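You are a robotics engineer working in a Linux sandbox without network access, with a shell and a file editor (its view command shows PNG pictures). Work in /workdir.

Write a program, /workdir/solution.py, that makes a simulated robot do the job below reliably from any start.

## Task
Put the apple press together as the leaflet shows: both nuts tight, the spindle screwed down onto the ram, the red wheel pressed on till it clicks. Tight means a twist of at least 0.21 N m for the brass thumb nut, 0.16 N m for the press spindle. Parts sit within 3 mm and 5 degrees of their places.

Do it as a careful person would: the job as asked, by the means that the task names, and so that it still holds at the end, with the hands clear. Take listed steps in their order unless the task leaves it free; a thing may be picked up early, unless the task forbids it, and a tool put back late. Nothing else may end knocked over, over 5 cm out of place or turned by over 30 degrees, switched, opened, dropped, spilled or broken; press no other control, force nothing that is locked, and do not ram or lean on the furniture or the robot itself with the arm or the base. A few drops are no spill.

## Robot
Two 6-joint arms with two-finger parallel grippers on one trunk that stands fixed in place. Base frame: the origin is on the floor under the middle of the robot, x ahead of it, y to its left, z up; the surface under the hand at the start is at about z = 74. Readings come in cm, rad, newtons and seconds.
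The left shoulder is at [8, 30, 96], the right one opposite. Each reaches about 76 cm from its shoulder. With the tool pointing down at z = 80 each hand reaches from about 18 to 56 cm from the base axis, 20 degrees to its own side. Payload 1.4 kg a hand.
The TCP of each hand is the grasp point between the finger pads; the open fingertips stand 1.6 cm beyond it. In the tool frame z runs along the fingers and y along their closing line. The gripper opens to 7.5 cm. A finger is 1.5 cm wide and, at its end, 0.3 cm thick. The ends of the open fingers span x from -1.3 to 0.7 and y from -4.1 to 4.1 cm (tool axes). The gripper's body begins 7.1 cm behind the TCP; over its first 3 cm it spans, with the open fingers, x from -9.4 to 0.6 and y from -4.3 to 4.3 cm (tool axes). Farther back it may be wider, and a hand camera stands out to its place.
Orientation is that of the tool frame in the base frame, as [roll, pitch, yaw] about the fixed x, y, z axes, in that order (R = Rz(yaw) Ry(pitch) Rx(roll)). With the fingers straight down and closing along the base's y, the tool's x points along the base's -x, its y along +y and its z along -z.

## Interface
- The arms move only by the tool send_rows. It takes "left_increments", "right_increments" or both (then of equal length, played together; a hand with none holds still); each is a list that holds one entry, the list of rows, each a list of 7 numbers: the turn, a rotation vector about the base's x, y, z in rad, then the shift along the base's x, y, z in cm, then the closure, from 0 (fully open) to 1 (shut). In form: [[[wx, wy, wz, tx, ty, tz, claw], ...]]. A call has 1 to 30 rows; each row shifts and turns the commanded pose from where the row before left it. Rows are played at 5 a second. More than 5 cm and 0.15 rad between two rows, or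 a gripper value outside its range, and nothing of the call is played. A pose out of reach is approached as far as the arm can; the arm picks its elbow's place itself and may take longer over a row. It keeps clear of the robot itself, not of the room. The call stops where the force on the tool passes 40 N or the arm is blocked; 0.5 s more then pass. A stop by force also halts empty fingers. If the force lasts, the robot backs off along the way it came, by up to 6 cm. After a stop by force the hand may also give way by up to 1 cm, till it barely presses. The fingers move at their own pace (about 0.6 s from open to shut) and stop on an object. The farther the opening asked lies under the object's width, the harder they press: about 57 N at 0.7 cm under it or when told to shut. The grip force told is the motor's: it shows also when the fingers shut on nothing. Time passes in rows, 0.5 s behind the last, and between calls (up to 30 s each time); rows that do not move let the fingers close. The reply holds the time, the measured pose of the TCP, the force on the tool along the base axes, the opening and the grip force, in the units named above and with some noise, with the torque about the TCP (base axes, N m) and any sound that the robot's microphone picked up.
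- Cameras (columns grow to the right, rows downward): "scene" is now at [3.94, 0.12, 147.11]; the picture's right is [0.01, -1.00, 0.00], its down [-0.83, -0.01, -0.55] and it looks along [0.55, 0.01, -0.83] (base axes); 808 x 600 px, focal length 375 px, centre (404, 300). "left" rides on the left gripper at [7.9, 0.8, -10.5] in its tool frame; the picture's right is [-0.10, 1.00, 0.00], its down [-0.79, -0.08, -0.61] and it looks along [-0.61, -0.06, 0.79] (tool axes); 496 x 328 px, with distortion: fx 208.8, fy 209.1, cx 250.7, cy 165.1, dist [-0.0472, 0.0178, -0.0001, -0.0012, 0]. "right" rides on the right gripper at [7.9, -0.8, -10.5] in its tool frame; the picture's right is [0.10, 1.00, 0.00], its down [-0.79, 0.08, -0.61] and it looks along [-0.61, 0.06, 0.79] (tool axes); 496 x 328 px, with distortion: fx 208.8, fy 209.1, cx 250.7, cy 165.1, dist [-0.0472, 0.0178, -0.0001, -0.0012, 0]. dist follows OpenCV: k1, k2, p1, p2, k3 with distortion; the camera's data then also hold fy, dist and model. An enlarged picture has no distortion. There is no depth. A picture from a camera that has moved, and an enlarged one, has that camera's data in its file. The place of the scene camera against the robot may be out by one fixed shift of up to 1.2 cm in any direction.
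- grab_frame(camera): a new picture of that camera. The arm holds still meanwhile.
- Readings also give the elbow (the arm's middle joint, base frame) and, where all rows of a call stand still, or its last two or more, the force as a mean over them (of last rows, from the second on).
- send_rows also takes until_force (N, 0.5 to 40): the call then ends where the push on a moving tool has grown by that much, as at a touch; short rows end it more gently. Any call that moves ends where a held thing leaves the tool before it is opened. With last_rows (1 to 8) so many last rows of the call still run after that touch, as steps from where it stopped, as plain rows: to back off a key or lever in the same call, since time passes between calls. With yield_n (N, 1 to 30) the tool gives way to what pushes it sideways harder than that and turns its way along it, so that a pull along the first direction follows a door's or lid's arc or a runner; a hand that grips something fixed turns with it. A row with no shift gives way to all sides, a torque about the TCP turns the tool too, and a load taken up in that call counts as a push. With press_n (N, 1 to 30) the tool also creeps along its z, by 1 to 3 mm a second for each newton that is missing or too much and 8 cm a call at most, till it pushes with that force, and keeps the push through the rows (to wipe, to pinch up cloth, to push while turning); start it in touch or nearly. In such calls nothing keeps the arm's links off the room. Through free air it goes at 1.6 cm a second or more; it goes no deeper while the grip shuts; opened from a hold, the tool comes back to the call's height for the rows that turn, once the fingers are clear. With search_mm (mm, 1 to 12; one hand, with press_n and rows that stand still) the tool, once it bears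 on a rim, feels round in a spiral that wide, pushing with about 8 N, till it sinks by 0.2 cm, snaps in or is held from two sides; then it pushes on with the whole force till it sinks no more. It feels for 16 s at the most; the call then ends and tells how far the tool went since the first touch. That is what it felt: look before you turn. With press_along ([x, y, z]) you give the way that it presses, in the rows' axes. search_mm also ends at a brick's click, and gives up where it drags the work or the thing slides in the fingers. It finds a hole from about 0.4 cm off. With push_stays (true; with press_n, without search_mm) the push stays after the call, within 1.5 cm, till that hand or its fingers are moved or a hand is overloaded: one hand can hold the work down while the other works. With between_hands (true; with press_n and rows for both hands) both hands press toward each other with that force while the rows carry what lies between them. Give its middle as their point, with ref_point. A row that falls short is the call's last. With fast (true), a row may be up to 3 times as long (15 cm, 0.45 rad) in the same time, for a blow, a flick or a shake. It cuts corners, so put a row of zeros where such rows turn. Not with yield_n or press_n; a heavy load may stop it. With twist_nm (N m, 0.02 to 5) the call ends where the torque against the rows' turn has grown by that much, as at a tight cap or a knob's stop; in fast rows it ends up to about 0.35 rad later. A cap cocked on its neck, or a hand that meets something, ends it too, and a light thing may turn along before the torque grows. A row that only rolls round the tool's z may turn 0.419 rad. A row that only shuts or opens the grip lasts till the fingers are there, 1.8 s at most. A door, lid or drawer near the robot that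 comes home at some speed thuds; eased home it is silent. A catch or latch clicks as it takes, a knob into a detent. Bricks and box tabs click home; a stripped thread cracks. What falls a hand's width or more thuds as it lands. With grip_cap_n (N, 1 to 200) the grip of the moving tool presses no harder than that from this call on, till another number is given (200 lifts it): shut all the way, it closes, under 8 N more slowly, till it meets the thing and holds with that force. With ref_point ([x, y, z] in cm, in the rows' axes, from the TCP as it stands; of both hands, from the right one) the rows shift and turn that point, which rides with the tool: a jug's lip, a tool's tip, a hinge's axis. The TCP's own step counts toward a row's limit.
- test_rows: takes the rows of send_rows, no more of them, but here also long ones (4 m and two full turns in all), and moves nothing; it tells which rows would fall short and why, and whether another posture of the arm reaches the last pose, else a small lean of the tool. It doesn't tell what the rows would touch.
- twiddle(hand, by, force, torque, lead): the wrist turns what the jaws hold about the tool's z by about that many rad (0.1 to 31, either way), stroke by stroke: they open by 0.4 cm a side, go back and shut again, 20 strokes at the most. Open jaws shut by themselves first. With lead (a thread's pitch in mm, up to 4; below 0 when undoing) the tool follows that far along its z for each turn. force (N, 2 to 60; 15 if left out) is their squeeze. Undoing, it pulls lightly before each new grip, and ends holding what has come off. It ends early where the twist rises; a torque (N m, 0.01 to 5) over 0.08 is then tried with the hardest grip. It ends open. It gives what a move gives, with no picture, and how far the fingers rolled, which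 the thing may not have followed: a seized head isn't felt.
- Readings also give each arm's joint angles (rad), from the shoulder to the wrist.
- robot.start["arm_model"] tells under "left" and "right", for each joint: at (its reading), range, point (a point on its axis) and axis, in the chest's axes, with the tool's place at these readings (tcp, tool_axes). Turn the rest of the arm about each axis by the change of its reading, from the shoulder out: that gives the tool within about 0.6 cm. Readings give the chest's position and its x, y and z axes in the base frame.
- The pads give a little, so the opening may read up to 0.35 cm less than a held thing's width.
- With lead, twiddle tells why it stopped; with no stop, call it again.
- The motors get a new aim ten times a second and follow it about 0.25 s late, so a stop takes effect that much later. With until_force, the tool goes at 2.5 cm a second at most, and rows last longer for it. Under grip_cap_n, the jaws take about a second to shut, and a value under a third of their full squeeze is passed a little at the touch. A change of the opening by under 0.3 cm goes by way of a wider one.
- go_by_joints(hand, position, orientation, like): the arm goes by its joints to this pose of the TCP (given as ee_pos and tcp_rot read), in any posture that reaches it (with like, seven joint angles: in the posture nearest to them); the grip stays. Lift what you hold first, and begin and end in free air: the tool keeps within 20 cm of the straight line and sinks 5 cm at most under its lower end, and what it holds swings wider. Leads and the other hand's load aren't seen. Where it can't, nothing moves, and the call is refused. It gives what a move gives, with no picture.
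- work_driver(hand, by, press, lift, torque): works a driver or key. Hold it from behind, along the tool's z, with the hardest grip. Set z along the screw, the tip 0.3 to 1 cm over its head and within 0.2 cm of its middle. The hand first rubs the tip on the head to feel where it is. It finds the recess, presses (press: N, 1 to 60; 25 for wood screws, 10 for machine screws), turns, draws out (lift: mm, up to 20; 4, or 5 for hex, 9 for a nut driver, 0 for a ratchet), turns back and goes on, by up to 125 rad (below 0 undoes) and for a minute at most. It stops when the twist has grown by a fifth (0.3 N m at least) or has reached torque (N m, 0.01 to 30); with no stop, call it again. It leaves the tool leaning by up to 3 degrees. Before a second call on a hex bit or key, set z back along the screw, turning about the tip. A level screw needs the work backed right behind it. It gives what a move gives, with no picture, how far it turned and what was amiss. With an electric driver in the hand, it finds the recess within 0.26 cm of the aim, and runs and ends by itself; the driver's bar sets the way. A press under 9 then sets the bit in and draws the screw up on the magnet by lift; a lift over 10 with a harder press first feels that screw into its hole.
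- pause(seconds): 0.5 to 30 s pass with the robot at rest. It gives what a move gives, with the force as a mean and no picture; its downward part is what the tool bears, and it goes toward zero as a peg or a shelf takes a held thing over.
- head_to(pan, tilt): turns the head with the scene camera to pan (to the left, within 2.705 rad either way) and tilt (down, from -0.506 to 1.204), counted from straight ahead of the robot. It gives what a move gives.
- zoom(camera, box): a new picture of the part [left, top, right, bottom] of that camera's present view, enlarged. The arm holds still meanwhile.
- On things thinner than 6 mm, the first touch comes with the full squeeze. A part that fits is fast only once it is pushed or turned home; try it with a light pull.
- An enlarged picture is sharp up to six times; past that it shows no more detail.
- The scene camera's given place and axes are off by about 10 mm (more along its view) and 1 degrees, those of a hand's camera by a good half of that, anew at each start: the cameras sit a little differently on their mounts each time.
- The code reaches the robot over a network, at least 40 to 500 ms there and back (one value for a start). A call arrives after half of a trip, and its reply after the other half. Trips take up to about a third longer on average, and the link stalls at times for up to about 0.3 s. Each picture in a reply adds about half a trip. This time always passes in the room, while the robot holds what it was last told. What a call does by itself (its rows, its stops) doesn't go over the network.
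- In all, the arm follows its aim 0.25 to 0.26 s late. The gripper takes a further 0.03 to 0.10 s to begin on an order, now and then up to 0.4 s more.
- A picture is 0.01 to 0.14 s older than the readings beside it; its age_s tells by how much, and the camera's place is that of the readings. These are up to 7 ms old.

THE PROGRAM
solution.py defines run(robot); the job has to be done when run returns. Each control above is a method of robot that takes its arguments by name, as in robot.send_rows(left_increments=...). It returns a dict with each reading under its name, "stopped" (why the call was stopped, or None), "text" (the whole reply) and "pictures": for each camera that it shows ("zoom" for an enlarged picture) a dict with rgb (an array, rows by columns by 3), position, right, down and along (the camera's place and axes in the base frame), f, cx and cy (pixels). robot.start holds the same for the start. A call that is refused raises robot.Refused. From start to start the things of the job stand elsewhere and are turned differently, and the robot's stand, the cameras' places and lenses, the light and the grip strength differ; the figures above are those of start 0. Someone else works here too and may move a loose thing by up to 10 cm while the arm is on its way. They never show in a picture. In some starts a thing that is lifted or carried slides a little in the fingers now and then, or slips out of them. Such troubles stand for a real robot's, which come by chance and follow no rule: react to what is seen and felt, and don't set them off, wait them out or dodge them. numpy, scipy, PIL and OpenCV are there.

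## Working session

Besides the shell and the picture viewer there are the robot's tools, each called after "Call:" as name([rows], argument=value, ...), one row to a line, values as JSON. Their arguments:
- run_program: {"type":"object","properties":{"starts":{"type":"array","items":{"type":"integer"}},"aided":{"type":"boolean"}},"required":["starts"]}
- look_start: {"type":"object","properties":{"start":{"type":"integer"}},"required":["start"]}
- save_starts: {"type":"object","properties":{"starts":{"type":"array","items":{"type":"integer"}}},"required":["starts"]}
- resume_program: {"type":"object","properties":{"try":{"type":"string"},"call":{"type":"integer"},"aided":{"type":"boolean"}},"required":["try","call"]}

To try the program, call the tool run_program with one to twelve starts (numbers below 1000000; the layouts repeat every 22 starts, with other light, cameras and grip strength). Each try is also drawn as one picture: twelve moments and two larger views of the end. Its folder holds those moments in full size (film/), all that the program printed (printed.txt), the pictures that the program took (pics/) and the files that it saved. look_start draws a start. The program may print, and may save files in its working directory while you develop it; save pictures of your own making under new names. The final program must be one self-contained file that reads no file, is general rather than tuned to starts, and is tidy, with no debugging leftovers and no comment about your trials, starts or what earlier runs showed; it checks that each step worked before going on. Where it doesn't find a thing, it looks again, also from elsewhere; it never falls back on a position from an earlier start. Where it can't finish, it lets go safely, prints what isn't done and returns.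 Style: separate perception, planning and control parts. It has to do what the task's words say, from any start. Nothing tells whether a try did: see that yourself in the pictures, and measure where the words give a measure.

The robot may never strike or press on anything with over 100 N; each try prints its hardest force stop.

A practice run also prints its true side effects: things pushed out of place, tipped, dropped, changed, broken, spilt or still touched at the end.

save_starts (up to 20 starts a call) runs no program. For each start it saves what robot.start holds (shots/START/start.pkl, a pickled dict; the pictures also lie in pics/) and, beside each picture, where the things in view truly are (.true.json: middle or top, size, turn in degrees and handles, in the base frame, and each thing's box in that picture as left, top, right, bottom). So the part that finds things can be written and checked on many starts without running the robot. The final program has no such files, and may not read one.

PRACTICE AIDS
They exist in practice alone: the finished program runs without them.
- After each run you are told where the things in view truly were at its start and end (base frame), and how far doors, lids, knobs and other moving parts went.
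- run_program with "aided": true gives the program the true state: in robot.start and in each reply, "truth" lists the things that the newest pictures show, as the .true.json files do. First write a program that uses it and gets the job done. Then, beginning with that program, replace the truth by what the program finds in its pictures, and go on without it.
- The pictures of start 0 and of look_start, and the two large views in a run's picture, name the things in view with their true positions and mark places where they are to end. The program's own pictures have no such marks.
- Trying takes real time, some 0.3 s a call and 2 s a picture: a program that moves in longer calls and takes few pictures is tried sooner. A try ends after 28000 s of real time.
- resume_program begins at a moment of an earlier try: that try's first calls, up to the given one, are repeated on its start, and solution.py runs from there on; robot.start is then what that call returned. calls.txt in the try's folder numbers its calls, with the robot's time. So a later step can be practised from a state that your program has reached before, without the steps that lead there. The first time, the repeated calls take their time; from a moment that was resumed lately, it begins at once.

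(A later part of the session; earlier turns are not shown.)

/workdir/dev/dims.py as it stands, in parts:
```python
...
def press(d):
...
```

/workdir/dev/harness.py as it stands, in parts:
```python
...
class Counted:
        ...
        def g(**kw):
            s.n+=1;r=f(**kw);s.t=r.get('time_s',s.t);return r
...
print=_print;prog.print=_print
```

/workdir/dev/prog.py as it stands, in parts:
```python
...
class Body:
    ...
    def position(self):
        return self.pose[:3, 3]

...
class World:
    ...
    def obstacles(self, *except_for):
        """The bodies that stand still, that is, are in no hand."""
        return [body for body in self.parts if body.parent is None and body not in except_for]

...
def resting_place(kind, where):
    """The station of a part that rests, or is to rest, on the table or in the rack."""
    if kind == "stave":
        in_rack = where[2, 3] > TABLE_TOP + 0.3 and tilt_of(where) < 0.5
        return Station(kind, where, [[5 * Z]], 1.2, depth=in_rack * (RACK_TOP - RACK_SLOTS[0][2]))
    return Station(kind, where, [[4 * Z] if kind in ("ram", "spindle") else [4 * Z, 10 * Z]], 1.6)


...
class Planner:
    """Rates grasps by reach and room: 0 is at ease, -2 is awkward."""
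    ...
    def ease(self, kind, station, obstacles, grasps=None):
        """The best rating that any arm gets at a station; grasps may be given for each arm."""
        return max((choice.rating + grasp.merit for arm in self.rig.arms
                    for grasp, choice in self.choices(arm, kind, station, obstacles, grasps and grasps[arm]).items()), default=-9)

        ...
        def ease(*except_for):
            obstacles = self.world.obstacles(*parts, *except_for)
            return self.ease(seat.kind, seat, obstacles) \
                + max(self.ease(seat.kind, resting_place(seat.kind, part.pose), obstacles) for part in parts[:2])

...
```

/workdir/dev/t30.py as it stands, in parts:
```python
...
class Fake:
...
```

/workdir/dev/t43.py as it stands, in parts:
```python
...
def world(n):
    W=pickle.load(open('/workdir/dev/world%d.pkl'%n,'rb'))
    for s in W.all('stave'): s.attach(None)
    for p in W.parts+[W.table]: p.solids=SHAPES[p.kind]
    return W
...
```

View /workdir/runs/048_start13/film.png

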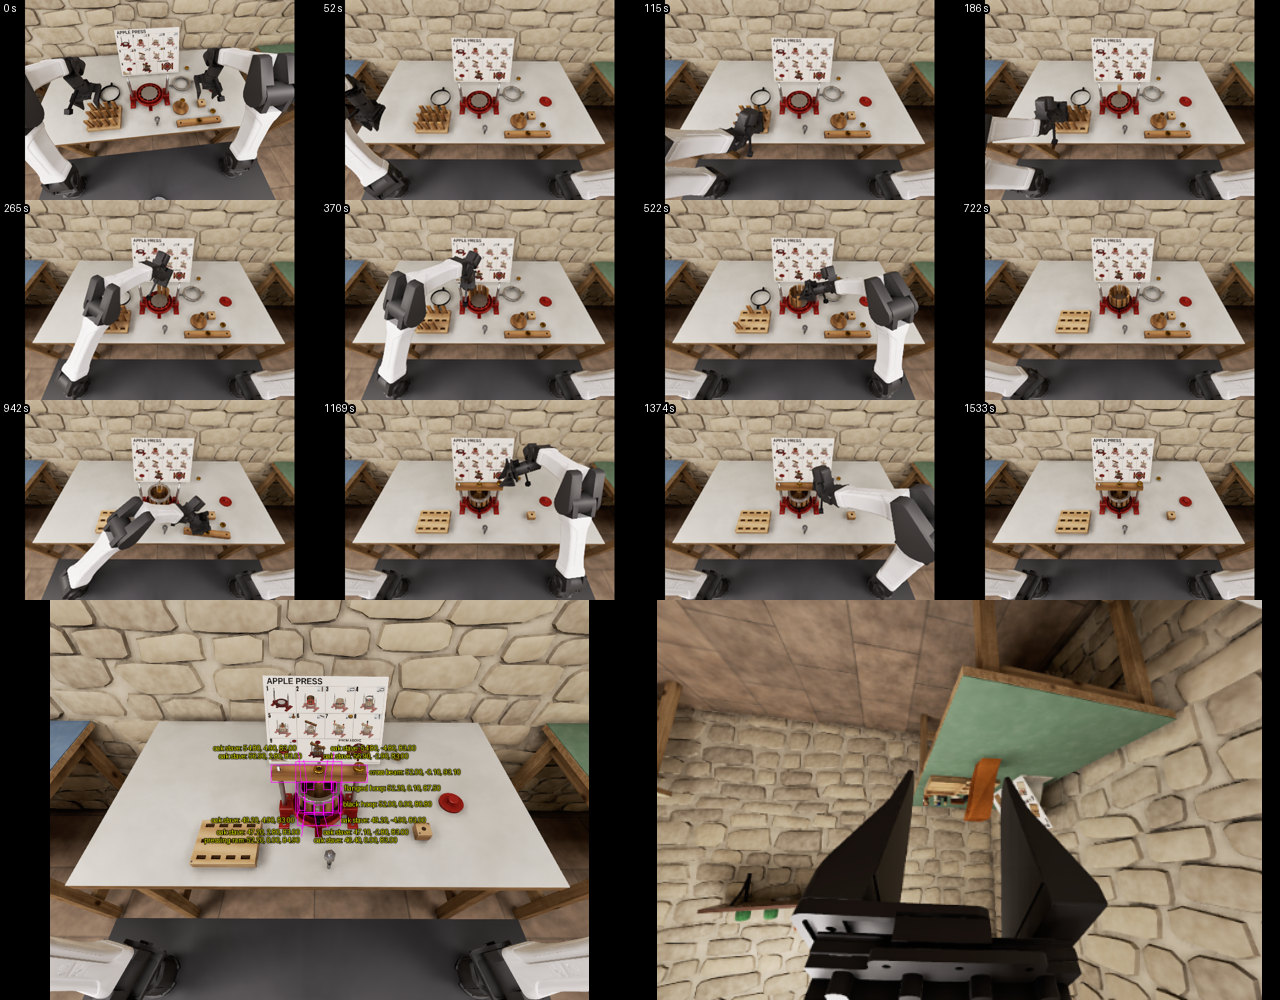

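```bash
cd /workdir; cat src/88_fastening.py src/84_seats.py src/55_world.py; cat dev/e22.py dev/t54.py
```

```text
# =============================================================================
# Control: screwing parts down
# =============================================================================

class Fastener:
    """Turns nuts and the spindle. The tool leans, so each stroke swings the whole hand round the thread's axis."""

    FRICTION_TWIST, FIRST_TWIST, SEATED, LIFT = 0.15, 0.25, 0.3, 0.8

    def __init__(self, handler):
        self.handler, self.mover, self.rig = handler, handler.mover, handler.rig

    @staticmethod
    def _arc(arm, tool, axis, angle, drop, step):
        """Aims that swing a tool pose round an upright axis; neither the tool nor a joint turns by more than a step in a row."""
        shares = np.linspace(0, 1, 120)
        qs = arm.angles_for(np.array([shifted(turned(tool, Z * angle * k, axis), -Z * drop * k) for k in shares]))
        travel = np.cumsum(np.append(0, np.maximum(np.abs(np.diff(qs, axis=0)).max(1), abs(angle) * shares[1])))
        chosen = np.searchsorted(travel, np.linspace(0, travel[-1], int(travel[-1] / step) + 2)[1:] - 1e-9)
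        return arm.aims_along(qs[np.maximum(chosen, 0)])

    def _height(self, arm, seat):
        """How far a part on its thread stands above its seat."""
        part = seat.part
        for _ in range(2):
            self.handler.check(arm, arm.relax())
            part.cov = spread((0.4, 0.4, 20 if PERIODS[part.kind] else 0), (0.06, 0.06, 0.2))
            if self.handler.look(arm, part):
                return part.position[2] - seat.where[2, 3]
        raise Setback(f"the {part.kind} is not seen on its thread")

    def screw(self, seat, sweep):
        """Screw a part that rests on its thread down till it is tight."""
        arm, part, thread, width = sweep.arm, seat.part, seat.thread, sweep.grasp.width + sweep.ROOM
        drop, stiff = thread.pitch * sweep.angle / (2 * np.pi), False

        def start():
            return pose(part.position, sweep.where[:3, :3]) @ sweep.grasp.tool

        self.mover.go(arm, shifted(start(), 2.5 * Z), width)
        arm.anchor()
        for stroke in range(int(1.5 * thread.travel / drop) + 8):
            if stroke % 3 == 0 or stiff:
                height = self._height(arm, seat)
                print('  stroke',stroke,'height %.2f'%height,'yaw %.0f'%(yaw_of(part.pose)/DEG))
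            self.handler.reach(arm, start(), 0.35, 0.7)
            first = arm.pose
            try:
                self._grip(arm, part, thread)
                if height < self.SEATED and (stiff or height < -0.05):
                    seat.tight = self._tighten(arm, part, thread, sweep.angle, drop)
                    stiff = False
                else:
                    stiff = self._spin(arm, part, sweep.angle, drop, height < drop + self.SEATED)
            finally:
                arm.set_width(width, grip_cap_n=200)
            angle = -step_between(first, arm.pose)[2]
            height -= drop * angle / sweep.angle
            part.local = shifted(part.pose @ upright(0, 0, 0, -angle), (seat.where[2, 3] + max(height, 0) - part.position[2]) * Z)
            if seat.tight:
                return self.handler.check(arm, arm.rise(3))
            back = self._arc(arm, shifted(turned(start(), -Z * angle, part.position), self.LIFT * Z), part.position, angle, 0, 8 * DEG)
            self.handler.check(arm, arm.play(back + back[-1:] * 2))
        raise Setback(f"the {part.kind} does not get tight")

    @staticmethod
    def _grip(arm, part, thread):
        arm.set_width(0, grip_cap_n=thread.grip)
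        if not 2.4 < arm.width < 3.4:
            raise Setback(f"the fingers did not close on the {part.kind}")

    def _spin(self, arm, part, angle, drop, near_the_end):
        """One stroke; gives whether it met a resistance."""
        first=arm.pose
        aims = self._arc(arm, arm.pose, part.position, -angle, drop + 0.05, (5 if near_the_end else 7.5) * DEG)
        stopped = arm.play(aims, twist_nm=self.FIRST_TWIST) if near_the_end else arm.play(aims)
        print('     spin %.0f Tz %.2f'%(-step_between(first,arm.pose)[2]/DEG,arm.torque[2]),arm.force,'w',arm.width,(apply(arm.pose,PINCH)-part.position).round(2),stopped)
        if stopped:
            arm.anchor()
        return bool(stopped)

    def _tighten(self, arm, part, thread, angle, drop):
        """One stroke in short steps; gives whether the twist has reached its mark."""
        first=arm.pose
        for aim in self._arc(arm, arm.pose, part.position, -angle, drop / 2, 4 * DEG):
            self.handler.check(arm, arm.play([aim]))
            twist = arm.torque[2] + np.cross(arm.pose[:3, 3] - part.position, arm.force)[2] / 100
            print('     %.0f Tz %.2f %.2f'%(-step_between(first,arm.pose)[2]/DEG,arm.torque[2],twist),arm.force,'w',arm.width,(apply(arm.pose,PINCH)-part.position).round(2))
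            if twist > thread.twist + self.FRICTION_TWIST:
                break
        arm.relax()
        return twist > thread.twist + self.FRICTION_TWIST


# =============================================================================
# Planning: where each part belongs
# =============================================================================

class Thread:
    """A screw thread: its pitch and travel, the twist (N m) to tighten it by, and a grip (N) that slips not far above that."""

    def __init__(self, pitch, travel, twist, grip):
        self.pitch, self.travel, self.twist, self.grip = pitch, travel, twist, grip


THREADS = {"nut": Thread(0.125, 0.75, 0.36, 38), "spindle": Thread(0.4, 1.65, 0.3, 28)}


class Seat(Station):
    """A part's place in the press. It may lie on the axis of another part, its carrier."""

    def __init__(self, kind, where, depth, within, ways=None, room=0.8, early=((0.0, 0.0),), carrier=None):
        ways = ways or [[(depth + 2.5) * Z], [(depth + 1.5) * Z - 2 * X]]
        super().__init__(kind, where, [[(depth + 0.8) * Z] + way for way in ways], room, early, depth, within)
        self.thread, self.snaps, self.carrier = THREADS.get(kind), kind == "wheel", carrier
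        self.part, self.tight = None, False

    @property
    def done(self):
        return self.part is not None and (self.tight or self.thread is None)

    def holds(self, part):
        """Whether a part sits here, if only loosely on the thread."""
        offset = part.position - self.where[:3, 3]
        yaw = wrap(yaw_of(part.pose) - yaw_of(self.where), PERIODS[self.kind]) if self.kind in self.TURNS else 0
        return part.kind == self.kind and np.linalg.norm(offset[:2]) < 0.4 and tilt_of(part.pose) < 4 * DEG and abs(yaw) < 3.5 * DEG \
            and -0.5 < offset[2] < 0.27 + (self.thread.travel + 0.1 if self.thread else 0)


def stave_seats(press):
    seats = []
    for number in range(12):
        where = press.pose @ upright(0, 0, 0, number * 30 * DEG) @ pose((POCKET_RADIUS, 0, POCKET_FLOOR))
        ways = [[1.2 * where[:3, 0] + height * Z for height in (3.4, 11.5)], [3.4 * Z - 3.5 * where[:3, 0]]]
        seats.append(Seat("stave", where, RING_TOP - POCKET_FLOOR, 0.07, ways, 0.4, ((0, 0), (0.7, 0.15), (1.2, 0.4), (1.5, 0.8))))
    return seats


def other_seats(press):
    """The seats of all parts but the staves, in the leaflet's order."""
    def at(height, y=0.0, yaw=0.0):
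        return press.pose @ upright(0, y, height, yaw)

    stave_top = POCKET_FLOOR + STAVE_LENGTH
    spindle_tip = RING_TOP + RAM_HEIGHT + 0.1
    wheel_foot = spindle_tip + HEX_TOP + 0.2
    return [Seat("black hoop", at(RING_TOP), stave_top - RING_TOP, 0.07, early=((0, 0), (0.7, 0.2), (1.5, 0.5), (2.5, 1.0))),
            Seat("flanged hoop", at(stave_top - 1.4), 1.4, 0.07),
            Seat("ram", at(RING_TOP), stave_top + 0.2 - RING_TOP, 0.1, early=((0, 0), (0.6, 0.4))),
            Seat("beam", at(POST_TOP, yaw=90 * DEG), STUD_TOP - POST_TOP, 0.06, early=((0, 0), (0.6, 0.3), (1.2, 0.7))),
            *[Seat("nut", at(POST_TOP + BEAM_HEIGHT, side * POST_Y), STUD_TOP - POST_TOP - BEAM_HEIGHT, 0.06,
                   early=((THREADS["nut"].travel, 0),)) for side in (-1, 1)],
            Seat("spindle", at(spindle_tip), POST_TOP + BUSH_TOP - spindle_tip, 0.08,
                 early=((THREADS["spindle"].travel, 0),), carrier="beam"),
            Seat("wheel", at(wheel_foot), spindle_tip + PIN_TOP - wheel_foot, 0.06, carrier="spindle")]


# =============================================================================
# The world model
# =============================================================================

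FIXTURES = ("press", "rack", "block", "leaflet")
STAVE_PLAY = 0.15


class Setback(Exception):
    """A step did not go as planned; it may be tried again after a fresh look."""


class Part(Body):
    """One thing on the table. It is fitted if it is where it is to stay, and askew if it rests in no regular way."""

    def __init__(self, kind, where, name=None, cov=None):
        super().__init__(name or kind, SHAPES.get(kind, []), where, cov=cov)
        self.kind = kind
        self.fitted, self.askew, self.merit = kind in FIXTURES, False, 0.0

    def ends(self):
        """A stave's top as a body of its own, since the stave's long edges say nothing of its height."""
        return [Body("top", STAVE_TOP, parent=self)] if self.kind == "stave" else []

    def found_near(self, where):
        """Judge whether the part rests as it would in a place; a stave in a pocket or slot is taken to stand true."""
        offset = self.position - where[:3, 3]
        if self.kind == "stave" and where[2, 3] > TABLE_TOP + 0.3:
            self.askew = np.abs(offset).max() > 0.45 or tilt_of(self.pose) > 6 * DEG
            self.local = self.local if self.askew else where
        else:
            self.askew = abs(offset[2]) > 0.3 or tilt_of(self.pose) > 3 * DEG
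            if not self.askew and where[2, 3] < TABLE_TOP + 1:
                self.local = upright(*self.position[:2], where[2, 3], yaw_of(self.pose))


def distances(body, points, limit):
    """Distance from each point to a body; where it is more than limit, only that is certain."""
    solids = BULK.get(body.name, body.solids)
    local = apply(inv(body.pose), points)
    low, high = np.min([s.low for s in solids], 0), np.max([s.high for s in solids], 0)
    result = np.maximum(low - local, local - high).max(1)
    near = np.flatnonzero(result < limit)
    if len(near):
        result[near] = np.min([solid.distance(local[near]) for solid in solids], 0)
    return result + (STAVE_PLAY if body.name == "stave" else 0)


def clearance(obstacles, points, radii, enough=3.0):
    """The least gap between the obstacles and each set of spheres (points: sets x spheres x 3)."""
    flat = points.reshape(-1, 3)
    radii = np.broadcast_to(radii, points.shape[:-1]).ravel()
    gaps = np.full(len(flat), float(enough))
    floor = flat[:, 2] - radii - enough
    for body in obstacles:
        middle, reach = body.bounds()
        near = np.flatnonzero(floor < middle[2] + reach[2])
        near = near[np.all(np.abs(flat[near, :2] - middle[:2]) < reach[:2] + (radii[near] + enough)[:, None], 1)]
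        if len(near):
            gaps[near] = np.minimum(gaps[near], distances(body, flat[near], radii[near] + enough) - radii[near])
    return gaps.reshape(points.shape[:-1]).min(-1)


class World:
    """Everything that is known to stand on the table."""

    def __init__(self):
        self.table = Part("table", pose(Z * TABLE_TOP))
        self.parts = []
        self.floor = np.zeros((0, 3))

    def all(self, kind):
        return [part for part in self.parts if part.kind == kind]

    def one(self, kind):
        return next(iter(self.all(kind)), None)

    def loose(self, kind=None):
        return [part for part in self.parts if not part.fitted and kind in (None, part.kind)]

    def vacant(self, kind, wheres):
        """Those of some poses in which no part of a kind stands."""
        return [where for where in wheres if all(np.linalg.norm(part.position - where[:3, 3]) > 2.4 for part in self.all(kind))]

    def free_slots(self):
        """The poses that staves would have in the rack's empty slots."""
        return self.vacant("stave", [self.one("rack").pose @ pose(slot) for slot in RACK_SLOTS])

    def obstacles(self, *except_for):
        """The bodies that stand still, that is, are in no hand."""
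        return [body for body in self.parts if body.parent is None and body not in except_for]

    def places(self):
        """Points within the arms' reach on which a part may stand: on the table, or on a foot of the press."""
        points = grid((18, 84), (-75, 75), 0.5)
        points = points[np.hypot(points[:, 0] - 6, np.abs(points[:, 1]) - 30) < 80]
        points[distances(self.one("press"), points + 0.3 * Z, 1) < 0, 2] += FOOT_TOP
        return points

    def resting_poses(self, kind):
        """Poses in which a part could stand on the open table, other parts not considered, or in the rack."""
        size = np.linalg.norm(part_outline(kind).points[:, :2], axis=1).max() + 1.5
        spots = grid((24, 68), (-60, 60), 4.0)
        rims = (spots[:, None] + circle(size, 12)).reshape(-1, 3)
        spots = spots[(KDTree(self.floor).query(rims)[0] < 1).reshape(len(spots), -1).all(1)]
        poses = [upright(*spot, yaw) for spot in spots for yaw in np.arange(0, max(PERIODS[kind] - DEG, DEG), 30 * DEG)]
        return np.array(poses + (self.free_slots() if kind == "stave" else []))
from e6 import *
import traceback
def clock(j): return 'call %d t %.0f'%(j.rig.robot.n,j.rig.robot.t)
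def tell(m):

    g=m.grasp;print('PLAN',m.part.kind,m.arm.name,'w',g.width,'lean',g.lean,'pinch',apply(g.tool,PINCH).round(1),'early',m.put.early,'%.1f/%.1f'%(m.get.rating,m.put.rating),'from',m.part.position.round(1),'to',m.put.where[:3,3].round(1),'seat' if isinstance(m.station,Seat) else 'table')
_reach=Handler.reach
def reach(self,arm,target,*a,**k):
    n=arm.rig.robot.n;_reach(self,arm,target,*a,**k)
    print('   reach',arm.rig.robot.n-n,sstep(arm.pose@pose(PINCH),target@pose(PINCH)),'F',arm.force,'w',arm.width)
Handler.reach=reach
_co=Job._carry_out
def co(self,m): tell(m);_co(self,m)
Job._carry_out=co
_step=Job._step
def step(self):
    self.k=getattr(self,'k',0)+1
    print('== STEP',self.k,self._next_seat().kind,clock(self),'real',time.strftime('%H:%M:%S'));pickle.dump(self,open('s%02d.pkl'%self.k,'wb'))
    _step(self)
Job._step=step
_pan=Sight.panorama
def pan(self,first=False):
    v=_pan(self,first)
    if not first: cv2.imwrite('pan_%03d.jpg'%NP[0],draw(v,[p for p in self.world.parts],self.bodies(),1,7));print(' panorama',NP[0])
    return v
Sight.panorama=pan
_init=Setback.__init__
def init(self,*a):
    Exception.__init__(self,*a);print('!! SETBACK',a,[f.name for f in traceback.extract_stack()[-5:-1]])
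Setback.__init__=init
_take=Rig.take
def take(self,reply):
    h=[l for l in reply['text'].splitlines() if l.startswith('heard')]
    if h: print('   ##',h)
    if reply.get('stopped'): print('   ## stopped',reply['stopped'])
    _take(self,reply)
Rig.take=take
def start_no(): return int(os.getcwd().split('start')[-1])
def ready(robot):
    j=Job(Counted(robot));ok=any(j._attempt(j._get_ready,a) for a in j.HEAD_AIMS)
    print('READY',ok,clock(j),'missing',j.survey.missing(),'to clear',[p.kind for p in j.to_clear])
    for p in j.world.parts:
        if p.kind!='stave': print('  ',p.kind,p.position.round(1),round(yaw_of(p.pose)/DEG))
    return j
def run(robot):
    j=ready(robot)
    try: j._work();j._finish()
    except Exception: print(traceback.format_exc())
    print('END',clock(j));pickle.dump(j,open('end.pkl','wb'))
from e22 import *
import json
from PIL import Image
def pic(run,k):
    d=json.load(open('/workdir/runs/%s/pics/%03d_zoom.json'%(run,k)));d=d.get('camera',d);d['rgb']=np.array(Image.open('/workdir/runs/%s/pics/%03d_zoom.png'%(run,k)).convert('RGB'));return d
def loadj(p):
    j=pickle.load(open('/workdir/runs/'+p,'rb'));fresh(j);return j
if __name__=='__main__':
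    j=loadj('046_start6/ready.pkl');print(pic('046_start6',49).keys())
    W=j.world
    for p in [W.one('spindle'),W.all('nut')[1]]: W.parts.remove(p)
    it=iter((3,4,5,7,8,9));j.sight._zoom=lambda n,f:pic('046_start6',next(it))
    v=j.sight.panorama();t=time.time()
    j.survey.search([j.survey.clues_in(v)]);print(time.time()-t)
    for k,arm in ((49,j.rig.left),(55,j.rig.right)):
        j.sight._zoom=lambda n,f:pic('046_start6',k)
        v=j.sight.hand_view(arm);j.survey.search([j.survey.clues_in(v)])
    for kind in ('nut','spindle'):
        p=W.all(kind)[-1];print(p.position)
        later=j._later(p);src=resting_place(kind,p.pose)
        print('ease now',j.planner.ease(kind,src,W.obstacles(p)),'later',j.planner.ease(kind,src,W.obstacles(p)+later),j.planner.shut_in(p,later))
        t=time.time();m=j._aside(p);print(time.time()-t);m and tell(m)
```

```bash
cd /workdir; awk '/== STEP 22/,/== STEP 26/' runs/048_start8/log.txt | cut -c1-260; echo; awk '/== STEP 21/,/== STEP 23/' runs/048_start4/log.txt | cut -c1-260
```

```text
== STEP 22 nut call 903 t 1565 real 09:00:27
 panorama 254
PLAN nut right w 3.08 lean -16 pinch [0.  0.  1.1] early 0.0 -0.2/-0.2 from [ 57.1 -36.5  74. ] to [ 40. -20.  74.] table
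   reach 0 turn [ 0.1  0.7 -0. ] shift [-0.4  -0.05 -0.17] F [ 9.9 -1.5  0.9] w 4.62
 fix 254 r ok block 0.84/185 nut 0.98/158 | hand turn [0.1 0.1 0. ] shift [-0.12  0.07 -0.11] | turn [ 0.  0. -0.] shift [ 0.04 -0.03 -0.  ] 0.1s
   reach 1 turn [-0.   0.2  0.1] shift [ 0.02  0.02 -0.06] F [7.2 0.2 1.9] w 4.62
 fix 256 r ok block 0.82/194 nut 0.99/175 | hand turn [ 0. -0.  0.] shift [ 0.05 -0.02  0.08] | turn [ 0. -0.  0.] shift [-0.03  0.   -0.  ] 0.1s
   reach 0 turn [-0.   0.1  0.1] shift [-0.    0.02 -0.12] F [7.2 0.2 1.9] w 4.62
   reach 1 turn [0.1 0.2 0.1] shift [ 0.01  0.01 -0.1 ] F [-0.1  0.9  2.4] w 4.62
   closed 2.83 3.08
!! SETBACK ('the nut slipped out of the fingers',) ['co', '_carry_out', 'pick', 'check']
Setback: the nut slipped out of the fingers
== STEP 23 nut call 920 t 1590 real 09:00:52
   ## stopped stopped (right hand): the held thing left the tool; the commanded pose is now the measured one
 panorama 258
  search nut (array([ 56.3, -35.7,  74. ]), 0, np.float32(1.403686), False)
PLAN nut right w 3.08 lean -13 pinch [0.  0.  1.1] early 0.0 -0.7/-0.4 from [ 56.3 -35.7  74. ] to [ 40. -20.  74.] table
   reach 0 turn [ 0.1  0.7 -0.1] shift [-0.45 -0.09  0.03] F [5.6 0.3 1.4] w 4.62
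 fix 258 r ok block 0.75/186 nut 0.93/116 | hand turn [ 0.  -0.  -0.1] shift [-0.03  0.08 -0.06] | turn [-0. -0.  0.] shift [-0.12  0.04  0.01] 0.1s
   reach 1 turn [ 0.  -0.5  0. ] shift [ 0.09 -0.09  0.25] F [-0.6  1.1  1.5] w 4.62
 fix 260 r ok block 0.71/197 nut 0.92/111 | hand turn [-0.1  0.1 -0.1] shift [ 0.01 -0.04  0.04] | turn [ 0. -0.  0.] shift [ 0.08 -0.01  0.  ] 0.1s
   reach 0 turn [ 0.1 -0.6  0.1] shift [ 0.17 -0.06  0.21] F [-0.6  1.1  1.5] w 4.62
   reach 1 turn [-0.1 -0.2  0.3] shift [ 0.06  0.13 -0.04] F [ 5.  -0.8  0.9] w 4.62
   closed 2.91 3.08
   reach 0 turn [ 0.1 -0.3  0.1] shift [ 0.08  0.1  -0.03] F [ 8.1  1.2 -0.9] w 1.68
!! SETBACK ('the nut slipped out of the fingers',) ['place', 'carry', 'watch', 'check']
Setback: the nut slipped out of the fingers
== STEP 24 nut call 940 t 1622 real 09:01:22
 panorama 262
  search nut None
   ## ['heard: thud']
 fix 262 r ok press 0.86/108 | hand turn [ 0.  -0.1  0. ] shift [0.01 0.03 0.02] | 0.1s
  search nut None
 fix 263 l ok press 0.90/179 | hand turn [0.1 0.2 0.1] shift [-0.    0.08 -0.  ] | 0.1s
  search nut None
 fix 264 r ok press 0.86/143 | hand turn [-0.  -0.2 -0.2] shift [ 0.17 -0.16  0.01] | 0.1s
  search nut None
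 fix 265 l ok press 0.89/142 | hand turn [0.  0.1 0.1] shift [-0.05 -0.03 -0.03] | 0.1s
  search nut None
 fix 266 r ok press 0.90/162 | hand turn [-0.  -0.1 -0. ] shift [ 0.   -0.02 -0.04] | 0.1s
  search nut None
!! SETBACK ('no nut is to be found',) ['_attempt', 'step', '_step', '_move_toward']
Setback: no nut is to be found
== STEP 25 nut call 970 t 1688 real 09:02:17
 panorama 267
  search nut (array([ 58.2, -28.1,  75.5]), 90, np.float32(1.9242374), False)
!! SETBACK ('no way to get the nut to its place',) ['_attempt', 'step', '_step', '_move_toward']
Setback: no way to get the nut to its place
== STEP 26 nut call 980 t 1699 real 09:02:30

== STEP 21 nut call 891 t 1610 real 09:01:31
 panorama 256
PLAN nut right w 3.08 lean -51 pinch [0.  1.2 1.4] early 0.0 -0.6/-0.2 from [ 73.6 -14.4  74. ] to [ 32. -12.  74.] table
   reach 0 turn [ 0.1 -0.4 -0. ] shift [ 0.2  -0.07  0.27] F [ 4.2  1.1 -0.3] w 4.72
 fix 256 r ok stave 0.68/21 nut 0.96/191 | hand turn [0.  0.1 0. ] shift [ 0.    0.08 -0.13] | turn [ 0. -0.  0.] shift [ 0.02 -0.02  0.  ] 0.1s
   reach 1 turn [-0.  -0.1 -0.1] shift [-0.01 -0.2  -0.12] F [-1.4 -0.3  2.4] w 4.72
 fix 258 r ok stave 0.61/19 nut 0.94/153 | hand turn [-0. -0. -0.] shift [ 0.03 -0.01  0.03] | turn [ 0. -0.  0.] shift [-0.1  -0.01 -0.  ] 0.1s
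   reach 2 turn [0.  0.4 0. ] shift [-0.13 -0.01 -0.15] F [-15.1  -2.9   0.9] w 4.72
   reach 4 turn [ 0.  -0.1 -0.1] shift [ 0.04 -0.04  0.15] F [-4.2 -0.9  1.4] w 4.72
   closed 0.0 3.08
!! SETBACK ('the fingers did not close on the nut',) ['_step', 'co', '_carry_out', 'pick']
Setback: the fingers did not close on the nut
== STEP 22 nut call 914 t 1652 real 09:02:06
 panorama 260
  there? nut [ 73.2 -14.2  74. ] ['0.06/32'] vis 0.83
  search nut (array([ 75.6, -13.8,  74. ]), 0, np.float32(1.8329136), False)
!! SETBACK ('no way to get the nut to its place',) ['_attempt', 'step', '_step', '_move_toward']
Setback: no way to get the nut to its place
== STEP 23 nut call 925 t 1663 real 09:02:17
```

```bash
cd /workdir; cat dev/t43.py; cat src/50_models.py; cat src/80_routes.py
```

```text
from t30 import *
def world(n):
    W=pickle.load(open('/workdir/dev/world%d.pkl'%n,'rb'))
    for s in W.all('stave'): s.attach(None)
    for p in W.parts+[W.table]: p.solids=SHAPES[p.kind]
    return W
def gs(g): return 'w%.1f/%d@%s'%(g.width,g.lean,','.join('%.1f'%v for v in apply(g.tool,PINCH)))
if __name__=='__main__':
  for n in map(int,sys.argv[1:]):
    W=world(n);rig=Rig(Fake(n));P=Planner(rig,W);pr=W.one('press');t=time.time()
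    print('==',n,pr.position[:2].round(0),round(yaw_of(pr.pose)/DEG))
    for s,seat in zip(W.all('stave'),stave_seats(pr)): s.local=seat.where;s.fitted=True
    for seat in other_seats(pr):
        ps=[p for p in W.all(seat.kind) if not p.fitted]
        if not ps: print(seat.kind,'missing');continue
        p=ps[0];out=[]
        for arm in rig.arms:
            put=P.choices(arm,p,seat);get=P.choices(arm,p,source_of(p))
            b=max(put,key=lambda g:put[g].rating+g.merit,default=None);c=max(get,key=lambda g:get[g].rating+g.merit,default=None)
            out.append('%s put %d %s get %d %s'%(arm.name[0],len(put),'%s %.1f'%(gs(b),put[b].rating) if b else '-',len(get),'%.1f'%get[c].rating if c else '-'))
        m=P.direct(ps,seat)
        print('%-12s'%seat.kind,p.position[:2].round(0),round(yaw_of(p.pose)/DEG),' | '.join(out),'=>',(m.arm.name[0],round(m.rating,1)) if m else None)
        p=m.part if m else p
        p.local=seat.where;p.fitted=True


# =============================================================================
# Shapes of the parts (origin: middle of the underside) and of the grippers
# =============================================================================

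TABLE_TOP = 74.0
RING_TOP, POCKET_FLOOR, POCKET_RADIUS = 6.0, 4.0, 5.6
POST_Y, POST_TOP, STUD_TOP = 10.8, 17.5, 21.7
STAVE_LENGTH, HOOP_HEIGHT, BEAM_HEIGHT, BUSH_TOP = 10.0, 1.6, 2.6, 3.2
RAM_HEIGHT, NUT_HEIGHT, HEX_BOTTOM, HEX_TOP, PIN_TOP = 9.8, 1.7, 7.3, 8.95, 10.3
RACK_TOP, FOOT_TOP = 2.8, 0.63
LEAFLET_LEAN = pose((0, 0, 0.2), rot(Y * 31 * DEG))
LEAFLET_REDS = [(16.3, 4.6), (15.3, 5), (14.3, 4.6), (-12.6, 5.7), (-12.6, 4.2), (-11.9, 5), (-13.3, 5), (-8.9, 6.4), (-8.9, 3.4),
                (-16.3, 6.4), (-16.3, 3.4), (2.6, 8), (0.3, 2.5), (4.8, 3.9), (13.2, 20), (17.9, 21.6), (15.3, 20.5)]
RACK_SLOTS = [(x, y, 0.6) for x in (-5.2, 0, 5.2) for y in (-6.3, -2.1, 2.1, 6.3)]


def press_frame():
    """Tray, spout, feet and posts of the base."""
    solids = [Tube(RED, 8.58, 3.0, 5.2, 8.1), Tube(RED, 8.2, 3.0, 3.6), box(RED, (-11.6, -8.1), (-1.08, 1.08), (3.3, 4.68))]
    for side in (-1, 1):
        at = pose((0, side * POST_Y, 0))
        solids += [Tube(STEEL, 0.79, 3.73, POST_TOP - 0.04, at=at), Tube(STEEL, 0.38, POST_TOP - 0.04, STUD_TOP - 0.04, at=at),
                   box(RED, (-1.85, 1.85), (side * 8.1, side * 12.54), (0, 3.73)),
                   box(RED, (-6.89, 6.89), (side * 9.29, side * 12.54), (0, FOOT_TOP))]
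    return solids


def press_ring():
    """The ring of twelve pockets round the steel plate."""
    top, slope, slot = RING_TOP - 0.05, np.tan(15 * DEG), 1.235
    solids = [prism(STEEL, circle(5.08 / np.cos(15 * DEG), 12, 15 * DEG), top - 0.05, top),
              prism(RED, circle(5.07 / np.cos(15 * DEG), 12, 15 * DEG), 3.5, top - 0.05)]
    wall = [(r, side * slope * r) for r in (6.14, 6.76) for side in (-1, 1)]
    wedge = [(slot / slope, slot), (6.16, slot), rot(Z * 30 * DEG) @ (6.16, -slot, 0)]
    for number in range(12):
        solids += [prism(RED, outline, 3.5, top, upright(0, 0, 0, number * 30 * DEG)) for outline in (wall, wedge)]
    return solids


def hoop_solids(material, lip=None):
    top = HOOP_HEIGHT - 0.07
    solids = [Tube(material, 6.61, 0, top, 6.35)]
    solids += [box(material, (side * 6.56, side * 9.0), (-0.48, 0.48), (0, top)) for side in (-1, 1)]
    return solids + ([Tube(material, 6.59, top - 0.1, top - 0.001, lip)] if lip else [])


def beam_solids():
    top = BEAM_HEIGHT - 0.05
    holes = [Tube(BLACK, 0.47, top, top + 0.005, at=pose((side * POST_Y, 0, 0))) for side in (-1, 1)]
    return [box(WOOD, (-12.8, 12.8), (-1.8, 1.8), (0, top)), Tube(BRASS, 1.48, top, BUSH_TOP - 0.08, 0.775)] + holes


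SHAPES = {
    "table": [box(TABLE, (15, 110), (-85, 85), (-4, 0))],
    "press": press_frame() + press_ring(),
    "leaflet": [box(ROOM, (0, 0.3), (-21, 21), (0, 30), LEAFLET_LEAN)],
    "rack": [box(WOOD, (-7.17, 7.17), (-9.24, 9.24), (0, RACK_TOP))],
    "block": [box(WOOD, (-2.2, 2.2), (-2.2, 2.2), (0, 3.3)), Tube(BLACK, 0.65, 3.3, 3.305)],
    "stave": [box(WOOD, (-0.495, 0.495), (-1.18, 1.18), (0.01, STAVE_LENGTH - 0.02), bevel=0.12)],
    "black hoop": hoop_solids(BLACK),
    "flanged hoop": hoop_solids(STEEL, 5.2),
    "ram": [Tube(WOOD, 4.89, 0, 1.4), Tube(WOOD, 1.48, 1.4, 9.2), Tube(BRASS, 1.16, 9.2, RAM_HEIGHT - 0.08)],
    "beam": beam_solids(),
    "nut": [Tube(BRASS, 1.545, 0.57, NUT_HEIGHT - 0.08), Tube(BRASS, 1.47, 0.5, NUT_HEIGHT, 0.47), Tube(BRASS, 0.885, 0.04, 0.5)],
    "spindle": [Tube(STEEL, 0.54, 0, 3.4), Tube(STEEL, 0.68, 3.4, HEX_BOTTOM),
                prism(STEEL, circle(1.38 / np.cos(30 * DEG), 6), HEX_BOTTOM, HEX_TOP - 0.04),
                Tube(STEEL, 0.55, HEX_TOP - 0.04, PIN_TOP - 0.06)],
    "wheel": [Tube(RED, 3.98, 0, 0.79), Tube(RED, 1.59, 0.79, 2.36)],
}
STAVE_TOP = [box(WOOD, (-0.495, 0.495), (-1.18, 1.18), (STAVE_LENGTH - 0.06, STAVE_LENGTH - 0.02), bevel=0.12)]
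BULK = {"press": press_frame() + [Tube(RED, 6.95, 0, RING_TOP)],
        "leaflet": [Hull(ROOM, [(x, y, z) for y in (-21.5, 21.5) for x, z in ((-0.7, 0), (15, 26.8), (17, 26.8), (17, 0))])]}
# The least turn about its upright axis after which a thing looks the same; 0 for a round one.
PERIODS = {"press": 360 * DEG, "leaflet": 360 * DEG, "rack": 180 * DEG, "block": 90 * DEG, "stave": 180 * DEG,
           "black hoop": 180 * DEG, "flanged hoop": 180 * DEG, "beam": 180 * DEG, "spindle": 60 * DEG, "ram": 0, "nut": 0, "wheel": 0}
WEIGHTS = {"stave": 0.17, "black hoop": 1.8, "flanged hoop": 2.1, "ram": 1.3, "beam": 2.0, "nut": 0.9, "spindle": 1.5, "wheel": 1.5}


def lying(kind, turn):
    """How a thing rests on a table after a turn (rotation vector in degrees), with its middle over the origin."""
    where = pose(rotation=rot(np.multiply(turn, DEG)))
    points = apply(where, np.vstack([solid.edges(1e3 * Z, 0.2)[0] for solid in SHAPES[kind]]))
    return shifted(where, -np.append((points.min(0) + points.max(0))[:2] / 2, points[:, 2].min()))


FALLEN = {kind: [lying(kind, turn) for turn in turns] for kind, turns in {
    "stave": [(0, 90, 0), (90, 0, 0)], "black hoop": [], "flanged hoop": [(180, 0, 0)], "ram": [(0, 113.5, 0)],
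    "beam": [(90, 0, 0)], "nut": [(0, 40, 0), (0, 90, 0), (180, 0, 0)], "spindle": [(0, 81.8, 0)], "wheel": [(180, 0, 0)]}.items()}

# Cross-sections of a finger: z, inner y, outer y, front x inside and outside, back x.
FINGER = np.array([(1.5, 0.0, 0.288, 0.7, 0.74, -0.49), (-1.0, 0.057, 0.75, 0.91, 0.65, -2.68),
                   (-5.47, 0.38, 2.547, 0.894, 0.69, -6.85), (-6.32, 0.514, 2.35, 0.62, 0.75, -8.7)])
ROLL_AXIS = -4.4
CAMERA_BOX = np.array([9.05, 0.9, -11.95])


def finger_solids(sign):
    sections = [[(front, sign * inner, z), (edge, sign * outer, z), (back, sign * inner, z), (back + 0.03, sign * outer * 0.97, z)]
                for z, inner, outer, front, edge, back in FINGER]
    return [Hull(ROBOT, a + b) for a, b in zip(sections, sections[1:])]


def carriage_solids(sign, in_front):
    slide = (-1.75, 0.62) if in_front else (-9.4, -7.0)
    return [box(ROBOT, (-8.7, 0.62), (sign * 0.5, sign * 2.35), (-7.5, -6.32)),
            box(ROBOT, slide, (-sign * 3.48, sign * 0.5), (-7.5, -6.32))]


def palm_solids(side):
    return [box(ROBOT, (-9.3, 0.3), (-4.15, 4.15), (-9.0, -7.4)), Tube(ROBOT, 2.85, -19, -9, at=pose((ROLL_AXIS, 0, 0))),
            box(ROBOT, (-9.45, -6.9), (-1.45, 1.45), (-12, -9)),
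            Tube(ROBOT, 1.6, -1.6, 1.6, at=pose(CAMERA_BOX * (1, side, 1))),
            rod(np.array([-1, 0.2 * side, -12]), CAMERA_BOX * (1, side, 1), 0.7)]


class Outline:
    """Spheres that stand for a moving thing in clearance checks."""

    def __init__(self, spheres):
        spheres = np.array(spheres, float).reshape(-1, 4)
        self.points, self.radii = spheres[:, :3], spheres[:, 3]

    def __add__(self, other):
        return Outline(np.column_stack([np.vstack([self.points, other.points]), np.append(self.radii, other.radii)]))

    def moved(self, where):
        return Outline(np.column_stack([apply(where, self.points), self.radii]))

    def grown(self, margin):
        return Outline(np.column_stack([self.points, self.radii + margin]))


def string_of(a, b, radius, spacing):
    """Spheres in a row from a to b."""
    count = int(np.ceil(np.linalg.norm(np.subtract(b, a)) / spacing)) + 1
    return [(*point, radius) for point in np.linspace(a, b, count)]


@functools.lru_cache(maxsize=None)
def gripper_outline(side, width):
    """The gripper at an opening. The parts far from the fingertips carry a wider margin."""
    spheres = []
    for z in (1.38, 0.9, 0.4, -0.1, -0.6, -1.2, -1.9, -2.7, -3.6, -4.5, -5.4, -6.8):
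        inner, outer, front, _, back = (np.interp(-z, -FINGER[:, 0], FINGER[:, k]) for k in range(1, 6))
        radius = (outer - inner) / 2
        for sign in (-1, 1):
            y = sign * (width / 2 + inner + radius)
            spheres += string_of((front - 0.7 * radius, y, z), (back + 0.7 * radius, y, z),
                                 radius + 0.04 * max(-z - 1, 0), max(1.3 * radius, 0.45))
    slide = max(4.15, width / 2 + 2.3) - 1.0
    for x in (-8.5, -6.4, -4.4, -2.4, -0.3):
        spheres += string_of((x, -3.2, -8.0), (x, 3.2, -8.0), 1.5, 1.7)
    for x in (-8.5, -0.3):
        spheres += string_of((x, -slide, -7.2), (x, slide, -7.2), 1.3, 1.3)
    camera = CAMERA_BOX * (1, side, 1)
    spheres += string_of((ROLL_AXIS, 0, -11), (ROLL_AXIS, 0, -17), 3.6, 2.1) + [(-8.2, 0, -10.6, 2.6), (*camera, 2.2)]
    return Outline(spheres + string_of((-1, 0.2 * side, -12), camera, 1.1, 1.3))


@functools.lru_cache(maxsize=None)
def part_outline(kind):
    eye = np.array([0, 0, 1e3])
    points = np.vstack([solid.edges(eye, 0.9)[0] for solid in SHAPES[kind]])
    if kind in ("ram", "spindle"):
        points = np.vstack([points, [sphere[:3] for sphere in string_of((0, 0, 0), (0, 0, 9), 0, 1)]])
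    return Outline(np.column_stack([points, np.zeros(len(points))]))


# =============================================================================
# Planning: clearances and routes
# =============================================================================

LEVERS = np.array([60, 60, 45, 30, 24, 16])


def carry(poses, points):
    """Points of a frame at each of many poses."""
    return np.einsum("nij,pj->npi", poses[:, :3, :3], points) + poses[:, None, :3, 3]


def link_spheres(arm, qs):
    """Centres and radii of spheres round an arm's links."""
    (shoulder, elbow, wrist, flange), rotation = arm.calibration.links(qs)
    motor = -4.0 * rotation[..., 0]
    centres = [flange, flange + motor, wrist, wrist + motor] + [wrist + (elbow - wrist) * k for k in (0.25, 0.5, 0.75, 1)] \
        + [elbow + (shoulder - elbow) * k for k in (0.3, 0.6)]
    return np.stack(centres, -2), np.array([4, 4, 4.2, 4.2, 4.5, 5.5, 6.5, 7, 6, 6])


def hand_spheres(arm, qs):
    """A few coarse spheres round a gripper."""
    points = np.array([(-0.5, 0, -0.5), (-4, 0, -7), (-4.4, 0, -13), CAMERA_BOX * (1, arm.side, 1), (3, 0, -12)])
    return carry(arm.calibration.forward(qs), points), np.array([4.5, 7.5, 4, 2.5, 3])


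class Space:
    """What an arm, with what it holds, has to keep clear of."""

    WIDE = 3.0

    def __init__(self, arm, obstacles, width, load=None, other=None):
        self.arm, self.obstacles = arm, obstacles
        self.outline = gripper_outline(arm.side, round(width, 1))
        if load is not None:
            self.outline += load
        self.other = None
        if other is not None:
            spheres = [link_spheres(other, other.q[None]), hand_spheres(other, other.q[None])]
            self.other = np.vstack([s[0][0] for s in spheres]), np.concatenate([s[1] for s in spheres])

    def gaps(self, qs, floor=0.0):
        """The clearance at each set of joint angles; the table counts as lower by floor."""
        arm = self.arm
        tools = arm.calibration.forward(qs)
        links, radii = link_spheres(arm, qs)
        points = carry(tools, self.outline.points)
        gaps = np.minimum(clearance(self.obstacles, points, self.outline.radii, self.WIDE),
                          clearance(self.obstacles, links, radii, self.WIDE))
        gaps = np.minimum(gaps, (points[..., 2] - self.outline.radii).min(1) - TABLE_TOP + floor)
        gaps = np.minimum(gaps, (links[..., 2] - radii).min(1) - TABLE_TOP)
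        camera = carry(tools, (CAMERA_BOX * (1, arm.side, 1))[None])
        gaps = np.minimum(gaps, 3 * (np.linalg.norm(links[:, 4:] - camera, axis=-1) - (5, 5.5, 6, 6, 6, 6)).min(1))
        if self.other is not None:
            hand, hand_radii = hand_spheres(arm, qs)
            centres, radii = np.concatenate([links, hand], 1), np.concatenate([radii, hand_radii])
            apart = np.linalg.norm(centres[:, :, None] - self.other[0], axis=-1) - radii[:, None] - self.other[1]
            gaps = np.minimum(gaps, apart.min((1, 2)))
        return gaps

    def route(self, start, goal):
        """Joint angles along a clear way, closer together where it is narrow; None if none is found."""
        ends = self.gaps(np.array([start, goal]))
        best, best_want = None, np.inf
        for number, vias in enumerate(self._detours(start, goal)):
            path = self._densify([start, *vias, goal])
            travel = np.cumsum(np.append(0, np.abs(np.diff(path, axis=0) * LEVERS).max(1)))
            away = np.array([travel, travel[-1] - travel])
            needed = np.minimum((ends[:, None] + 0.05 * np.maximum(away - 12, 0)).min(0) - 0.2, 0.7)
            liked = np.minimum((ends[:, None] + 0.15 * away).min(0) - 0.25, 2.2)
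            if np.any(self.gaps(path[2::4]) < needed[2::4]):
                continue
            gaps = self.gaps(path)
            want = np.max(liked - gaps)
            if np.all(gaps >= needed) and want < best_want:
                best, best_want = self._pace(path, gaps), want
            if best_want <= 0.05 * number:
                break
        return best

    def _detours(self, start, goal):
        calibration = self.arm.calibration
        yield []
        ends = calibration.forward(np.array([start, goal]))
        for rises in ((0, 5), (5, 0), (5, 5), (0, 11), (11, 0), (5, 11), (11, 5), (11, 11), (18, 11), (11, 18), (20, 20)):
            vias = [self._lifted(q, tool, rise) for q, tool, rise in zip((start, goal), ends, rises) if rise]
            yield vias
        random = np.random.default_rng(1)
        for _ in range(60):
            back = [shifted(tool, Z * random.uniform(0, 10) - tool[:3, 2] * random.uniform(0, 8)) for tool in ends]
            vias, margins = calibration.inverse(np.array(back))
            vias = [via if margin > 0 else q for via, margin, q in zip(vias, margins, (start, goal))]
            middle = (vias[0] + vias[1]) / 2 + random.normal((0, -0.3, -0.1, 0, 0, 0), 0.25)
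            yield [vias[0], np.clip(middle, self.arm.chain.low + 0.1, self.arm.chain.high - 0.1), vias[1]]

    def _lifted(self, q, tool, rise):
        lifted, margin = self.arm.calibration.inverse(shifted(tool, Z * rise))
        return lifted if margin > 0.02 else q - np.array([0, rise / 50, 0, 0, 0, 0])

    @staticmethod
    def _densify(corners):
        path = [corners[0]]
        for a, b in zip(corners, corners[1:]):
            path += list(np.linspace(a, b, int(np.abs((b - a) * LEVERS).max() / 1.2) + 2)[1:])

    @staticmethod
    def _pace(path, gaps):
        near = np.array([gaps[max(k - 3, 0):k + 4].min() for k in range(len(path))])
        kept, k = [], 0
        while k < len(path) - 1:
            k = min(k + (4 if near[k:k + 5].min() > 2.9 else 2 if near[k] > 1.2 else 1), len(path) - 1)
            kept.append(path[k])
        return kept
```

```bash
cd /workdir/dev; cat t30.py | head -30; cat > t70.py <<'EOF'
from t43 import *
for n in range(20):
    W=world(n);rig=Rig(Fake(n));P=Planner(rig,W);pr=W.one('press');lf=W.one('leaflet')
    out=[]
    for p in W.parts:
        if p.kind in('nut','wheel','spindle','ram','black hoop','flanged hoop','beam'):
            firm={a:[g for g in GRASPS[p.kind] if g.firm] for a in rig.arms}
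            e=P.ease(p.kind,resting_place(p.kind,p.pose),W.obstacles(p),firm)
            if e<-1.0 or p.kind in('nut','wheel'): out.append('%s(%.0f,%.0f)d%.0f %.1f'%(p.kind,*p.position[:2],np.hypot(p.position[0]-8,abs(p.position[1])-30),e))
    print(n,'press(%.0f,%.0f)'%tuple(pr.position[:2]),'leaf',lf and lf.position[:2].round(0),' '.join(out))
EOF
python3 t70.py
```

```text
from harness import *
class Fake:
    def __init__(s,n): s.start=pickle.load(open('/workdir/shots/%d/start.pkl'%n,'rb'))
def world(n):
    W=pickle.load(open('/workdir/dev/world%d.pkl'%n,'rb'))
    for s in W.all('stave'): s.attach(None)
    return W
def pocket(pr,k): return pr.pose@upright(0,0,0,k*30*DEG)@pose((POCKET_RADIUS,0,POCKET_FLOOR))
if __name__=='__main__':
  for n in map(int,sys.argv[1:]):
    W=world(n);rig=Rig(Fake(n));P=Planner(rig,W);pr=W.one('press');t=time.time();out=[]
    left=W.all('stave');todo=list(range(12))
    far=lambda k:min(np.linalg.norm(pocket(pr,k)[:2,3]-(6,s*30)) for s in (1,-1))
    todo.sort(key=lambda k:-pocket(pr,k)[0,3])
    for k in todo:
        best=None;st=Station(pocket(pr,k),3,.4,((0,0),(.7,.2),(1.3,.6)))
        for arm in rig.arms:
            put=P.choices(arm,left[0],st,obstacles=W.obstacles())
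            if not put: continue
            gs=sorted(put,key=lambda g:-put[g].rating-g.merit)[:25]
            for s in sorted(left,key=lambda s:np.linalg.norm(s.position[:2]-arm.chain.origin[:2]))[:4]:
                get=P.choices(arm,s,Station(s.pose,4,1.),gs)
                for g in get:
                    r=get[g].rating+put[g].rating+g.merit
                    if best is None or r>best[0]: best=r,arm,s,g,put[g],get[g]
        if best is None: out.append('%d:NONE'%k);s=left.pop();s.local=pocket(pr,k);continue
        r,arm,s,g,c,c0=best;left.remove(s);s.local=c.where
        out.append('%d:%s%s%d%s(%.1f/%.1f)'%(k,arm.name[0],'T' if g.width==1 else 'W',g.lean,'+%.1f'%c.early if c.early else '',c0.rating,c.rating))
    print(n,pr.position[:2].round(0),'%.0fs'%(time.time()-t),' '.join(out),flush=True)
0 press(52,-0) leaf [75.  7.] wheel(56,-48)d51 -0.2 nut(50,-19)d43 -0.2 nut(48,-36)d41 -0.2
1 press(58,5) leaf [82. -3.] wheel(68,-45)d62 -0.3 black hoop(64,32)d56 -1.1 flanged hoop(66,-19)d59 -1.7 nut(54,-38)d47 -0.3 nut(74,-34)d67 -1.0
2 press(56,-14) leaf [ 77. -20.] wheel(68,-58)d66 -0.7 flanged hoop(63,-39)d56 -1.5 nut(49,-61)d51 -0.3 nut(43,-64)d49 -0.2
3 press(52,-10) leaf [71. -4.] wheel(75,-48)d70 -9.0 nut(60,-55)d58 -0.3 nut(34,-55)d36 -0.2
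4 press(51,0) leaf [73. 11.] wheel(53,-24)d45 -0.1 nut(74,-14)d68 -2.3 nut(62,-42)d55 -0.3
5 press(46,-10) leaf [ 72. -12.] wheel(58,-47)d53 -0.2 nut(31,-52)d32 -0.2 nut(31,-64)d41 -0.2
6 press(51,-6) leaf [75. -2.] wheel(57,-58)d56 -0.2 nut(36,-9)d35 -0.2
7 press(51,0) leaf [65. -5.] wheel(67,-48)d62 -0.3 nut(68,-32)d60 -0.3 nut(58,-43)d51 -0.3
8 press(60,-4) leaf [83. -6.] wheel(71,-49)d66 -0.4 flanged hoop(69,-27)d61 -1.8 nut(59,-43)d53 -0.3 nut(57,-37)d50 -0.3
9 press(53,5) leaf [77.  3.] wheel(68,-40)d61 -0.3 nut(44,-20)d38 -0.2 nut(55,-32)d47 -0.2
10 press(52,-5) leaf [ 75. -13.] wheel(62,-52)d59 -0.3 black hoop(66,20)d59 -1.2 nut(36,-53)d36 -0.2 nut(52,-48)d47 -0.2
11 press(56,4) leaf [79.  1.] wheel(71,-36)d64 -0.3 black hoop(72,40)d65 -1.3 nut(58,-39)d51 -0.3 nut(42,-45)d37 -0.2
12 press(51,-0) leaf [65. 10.] wheel(63,-48)d58 -0.2 nut(45,-45)d40 -0.2 nut(48,-54)d46 -0.2
13 press(52,0) leaf [73. -2.] wheel(56,-45)d50 -0.2 flanged hoop(62,-23)d54 -1.3 nut(38,-38)d31 -0.2 nut(77,-30)d69 -9.0
14 press(51,1) leaf [70. 13.] wheel(47,-48)d43 -0.1 flanged hoop(63,-21)d56 -1.5 nut(51,-26)d43 -0.2 nut(58,-36)d51 -0.3
15 press(56,-0) leaf [81.  2.] wheel(65,-44)d58 -0.3 flanged hoop(65,-25)d58 -1.7 nut(55,-51)d51 -0.3 nut(54,-37)d46 -0.2
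16 press(63,-5) leaf [86. -8.] wheel(70,-52)d66 -0.4 nut(51,-23)d43 -0.2 nut(66,-41)d59 -0.3
17 press(52,0) leaf [ 72. -10.] wheel(41,-18)d35 -0.1 flanged hoop(60,-23)d52 -1.3 nut(50,-29)d42 -0.2 nut(32,-7)d33 -0.2
18 press(63,-1) leaf [79. -5.] wheel(66,-48)d60 -0.3 black hoop(70,30)d62 -1.3 flanged hoop(69,-29)d61 -1.9 nut(51,-39)d45 -0.2 nut(59,-34)d51 -0.3
19 press(47,-10) leaf [ 67. -20.] wheel(53,-40)d46 -0.1 black hoop(64,17)d57 -1.1 nut(54,-56)d53 -0.3 nut(42,-51)d40 -0.2
```

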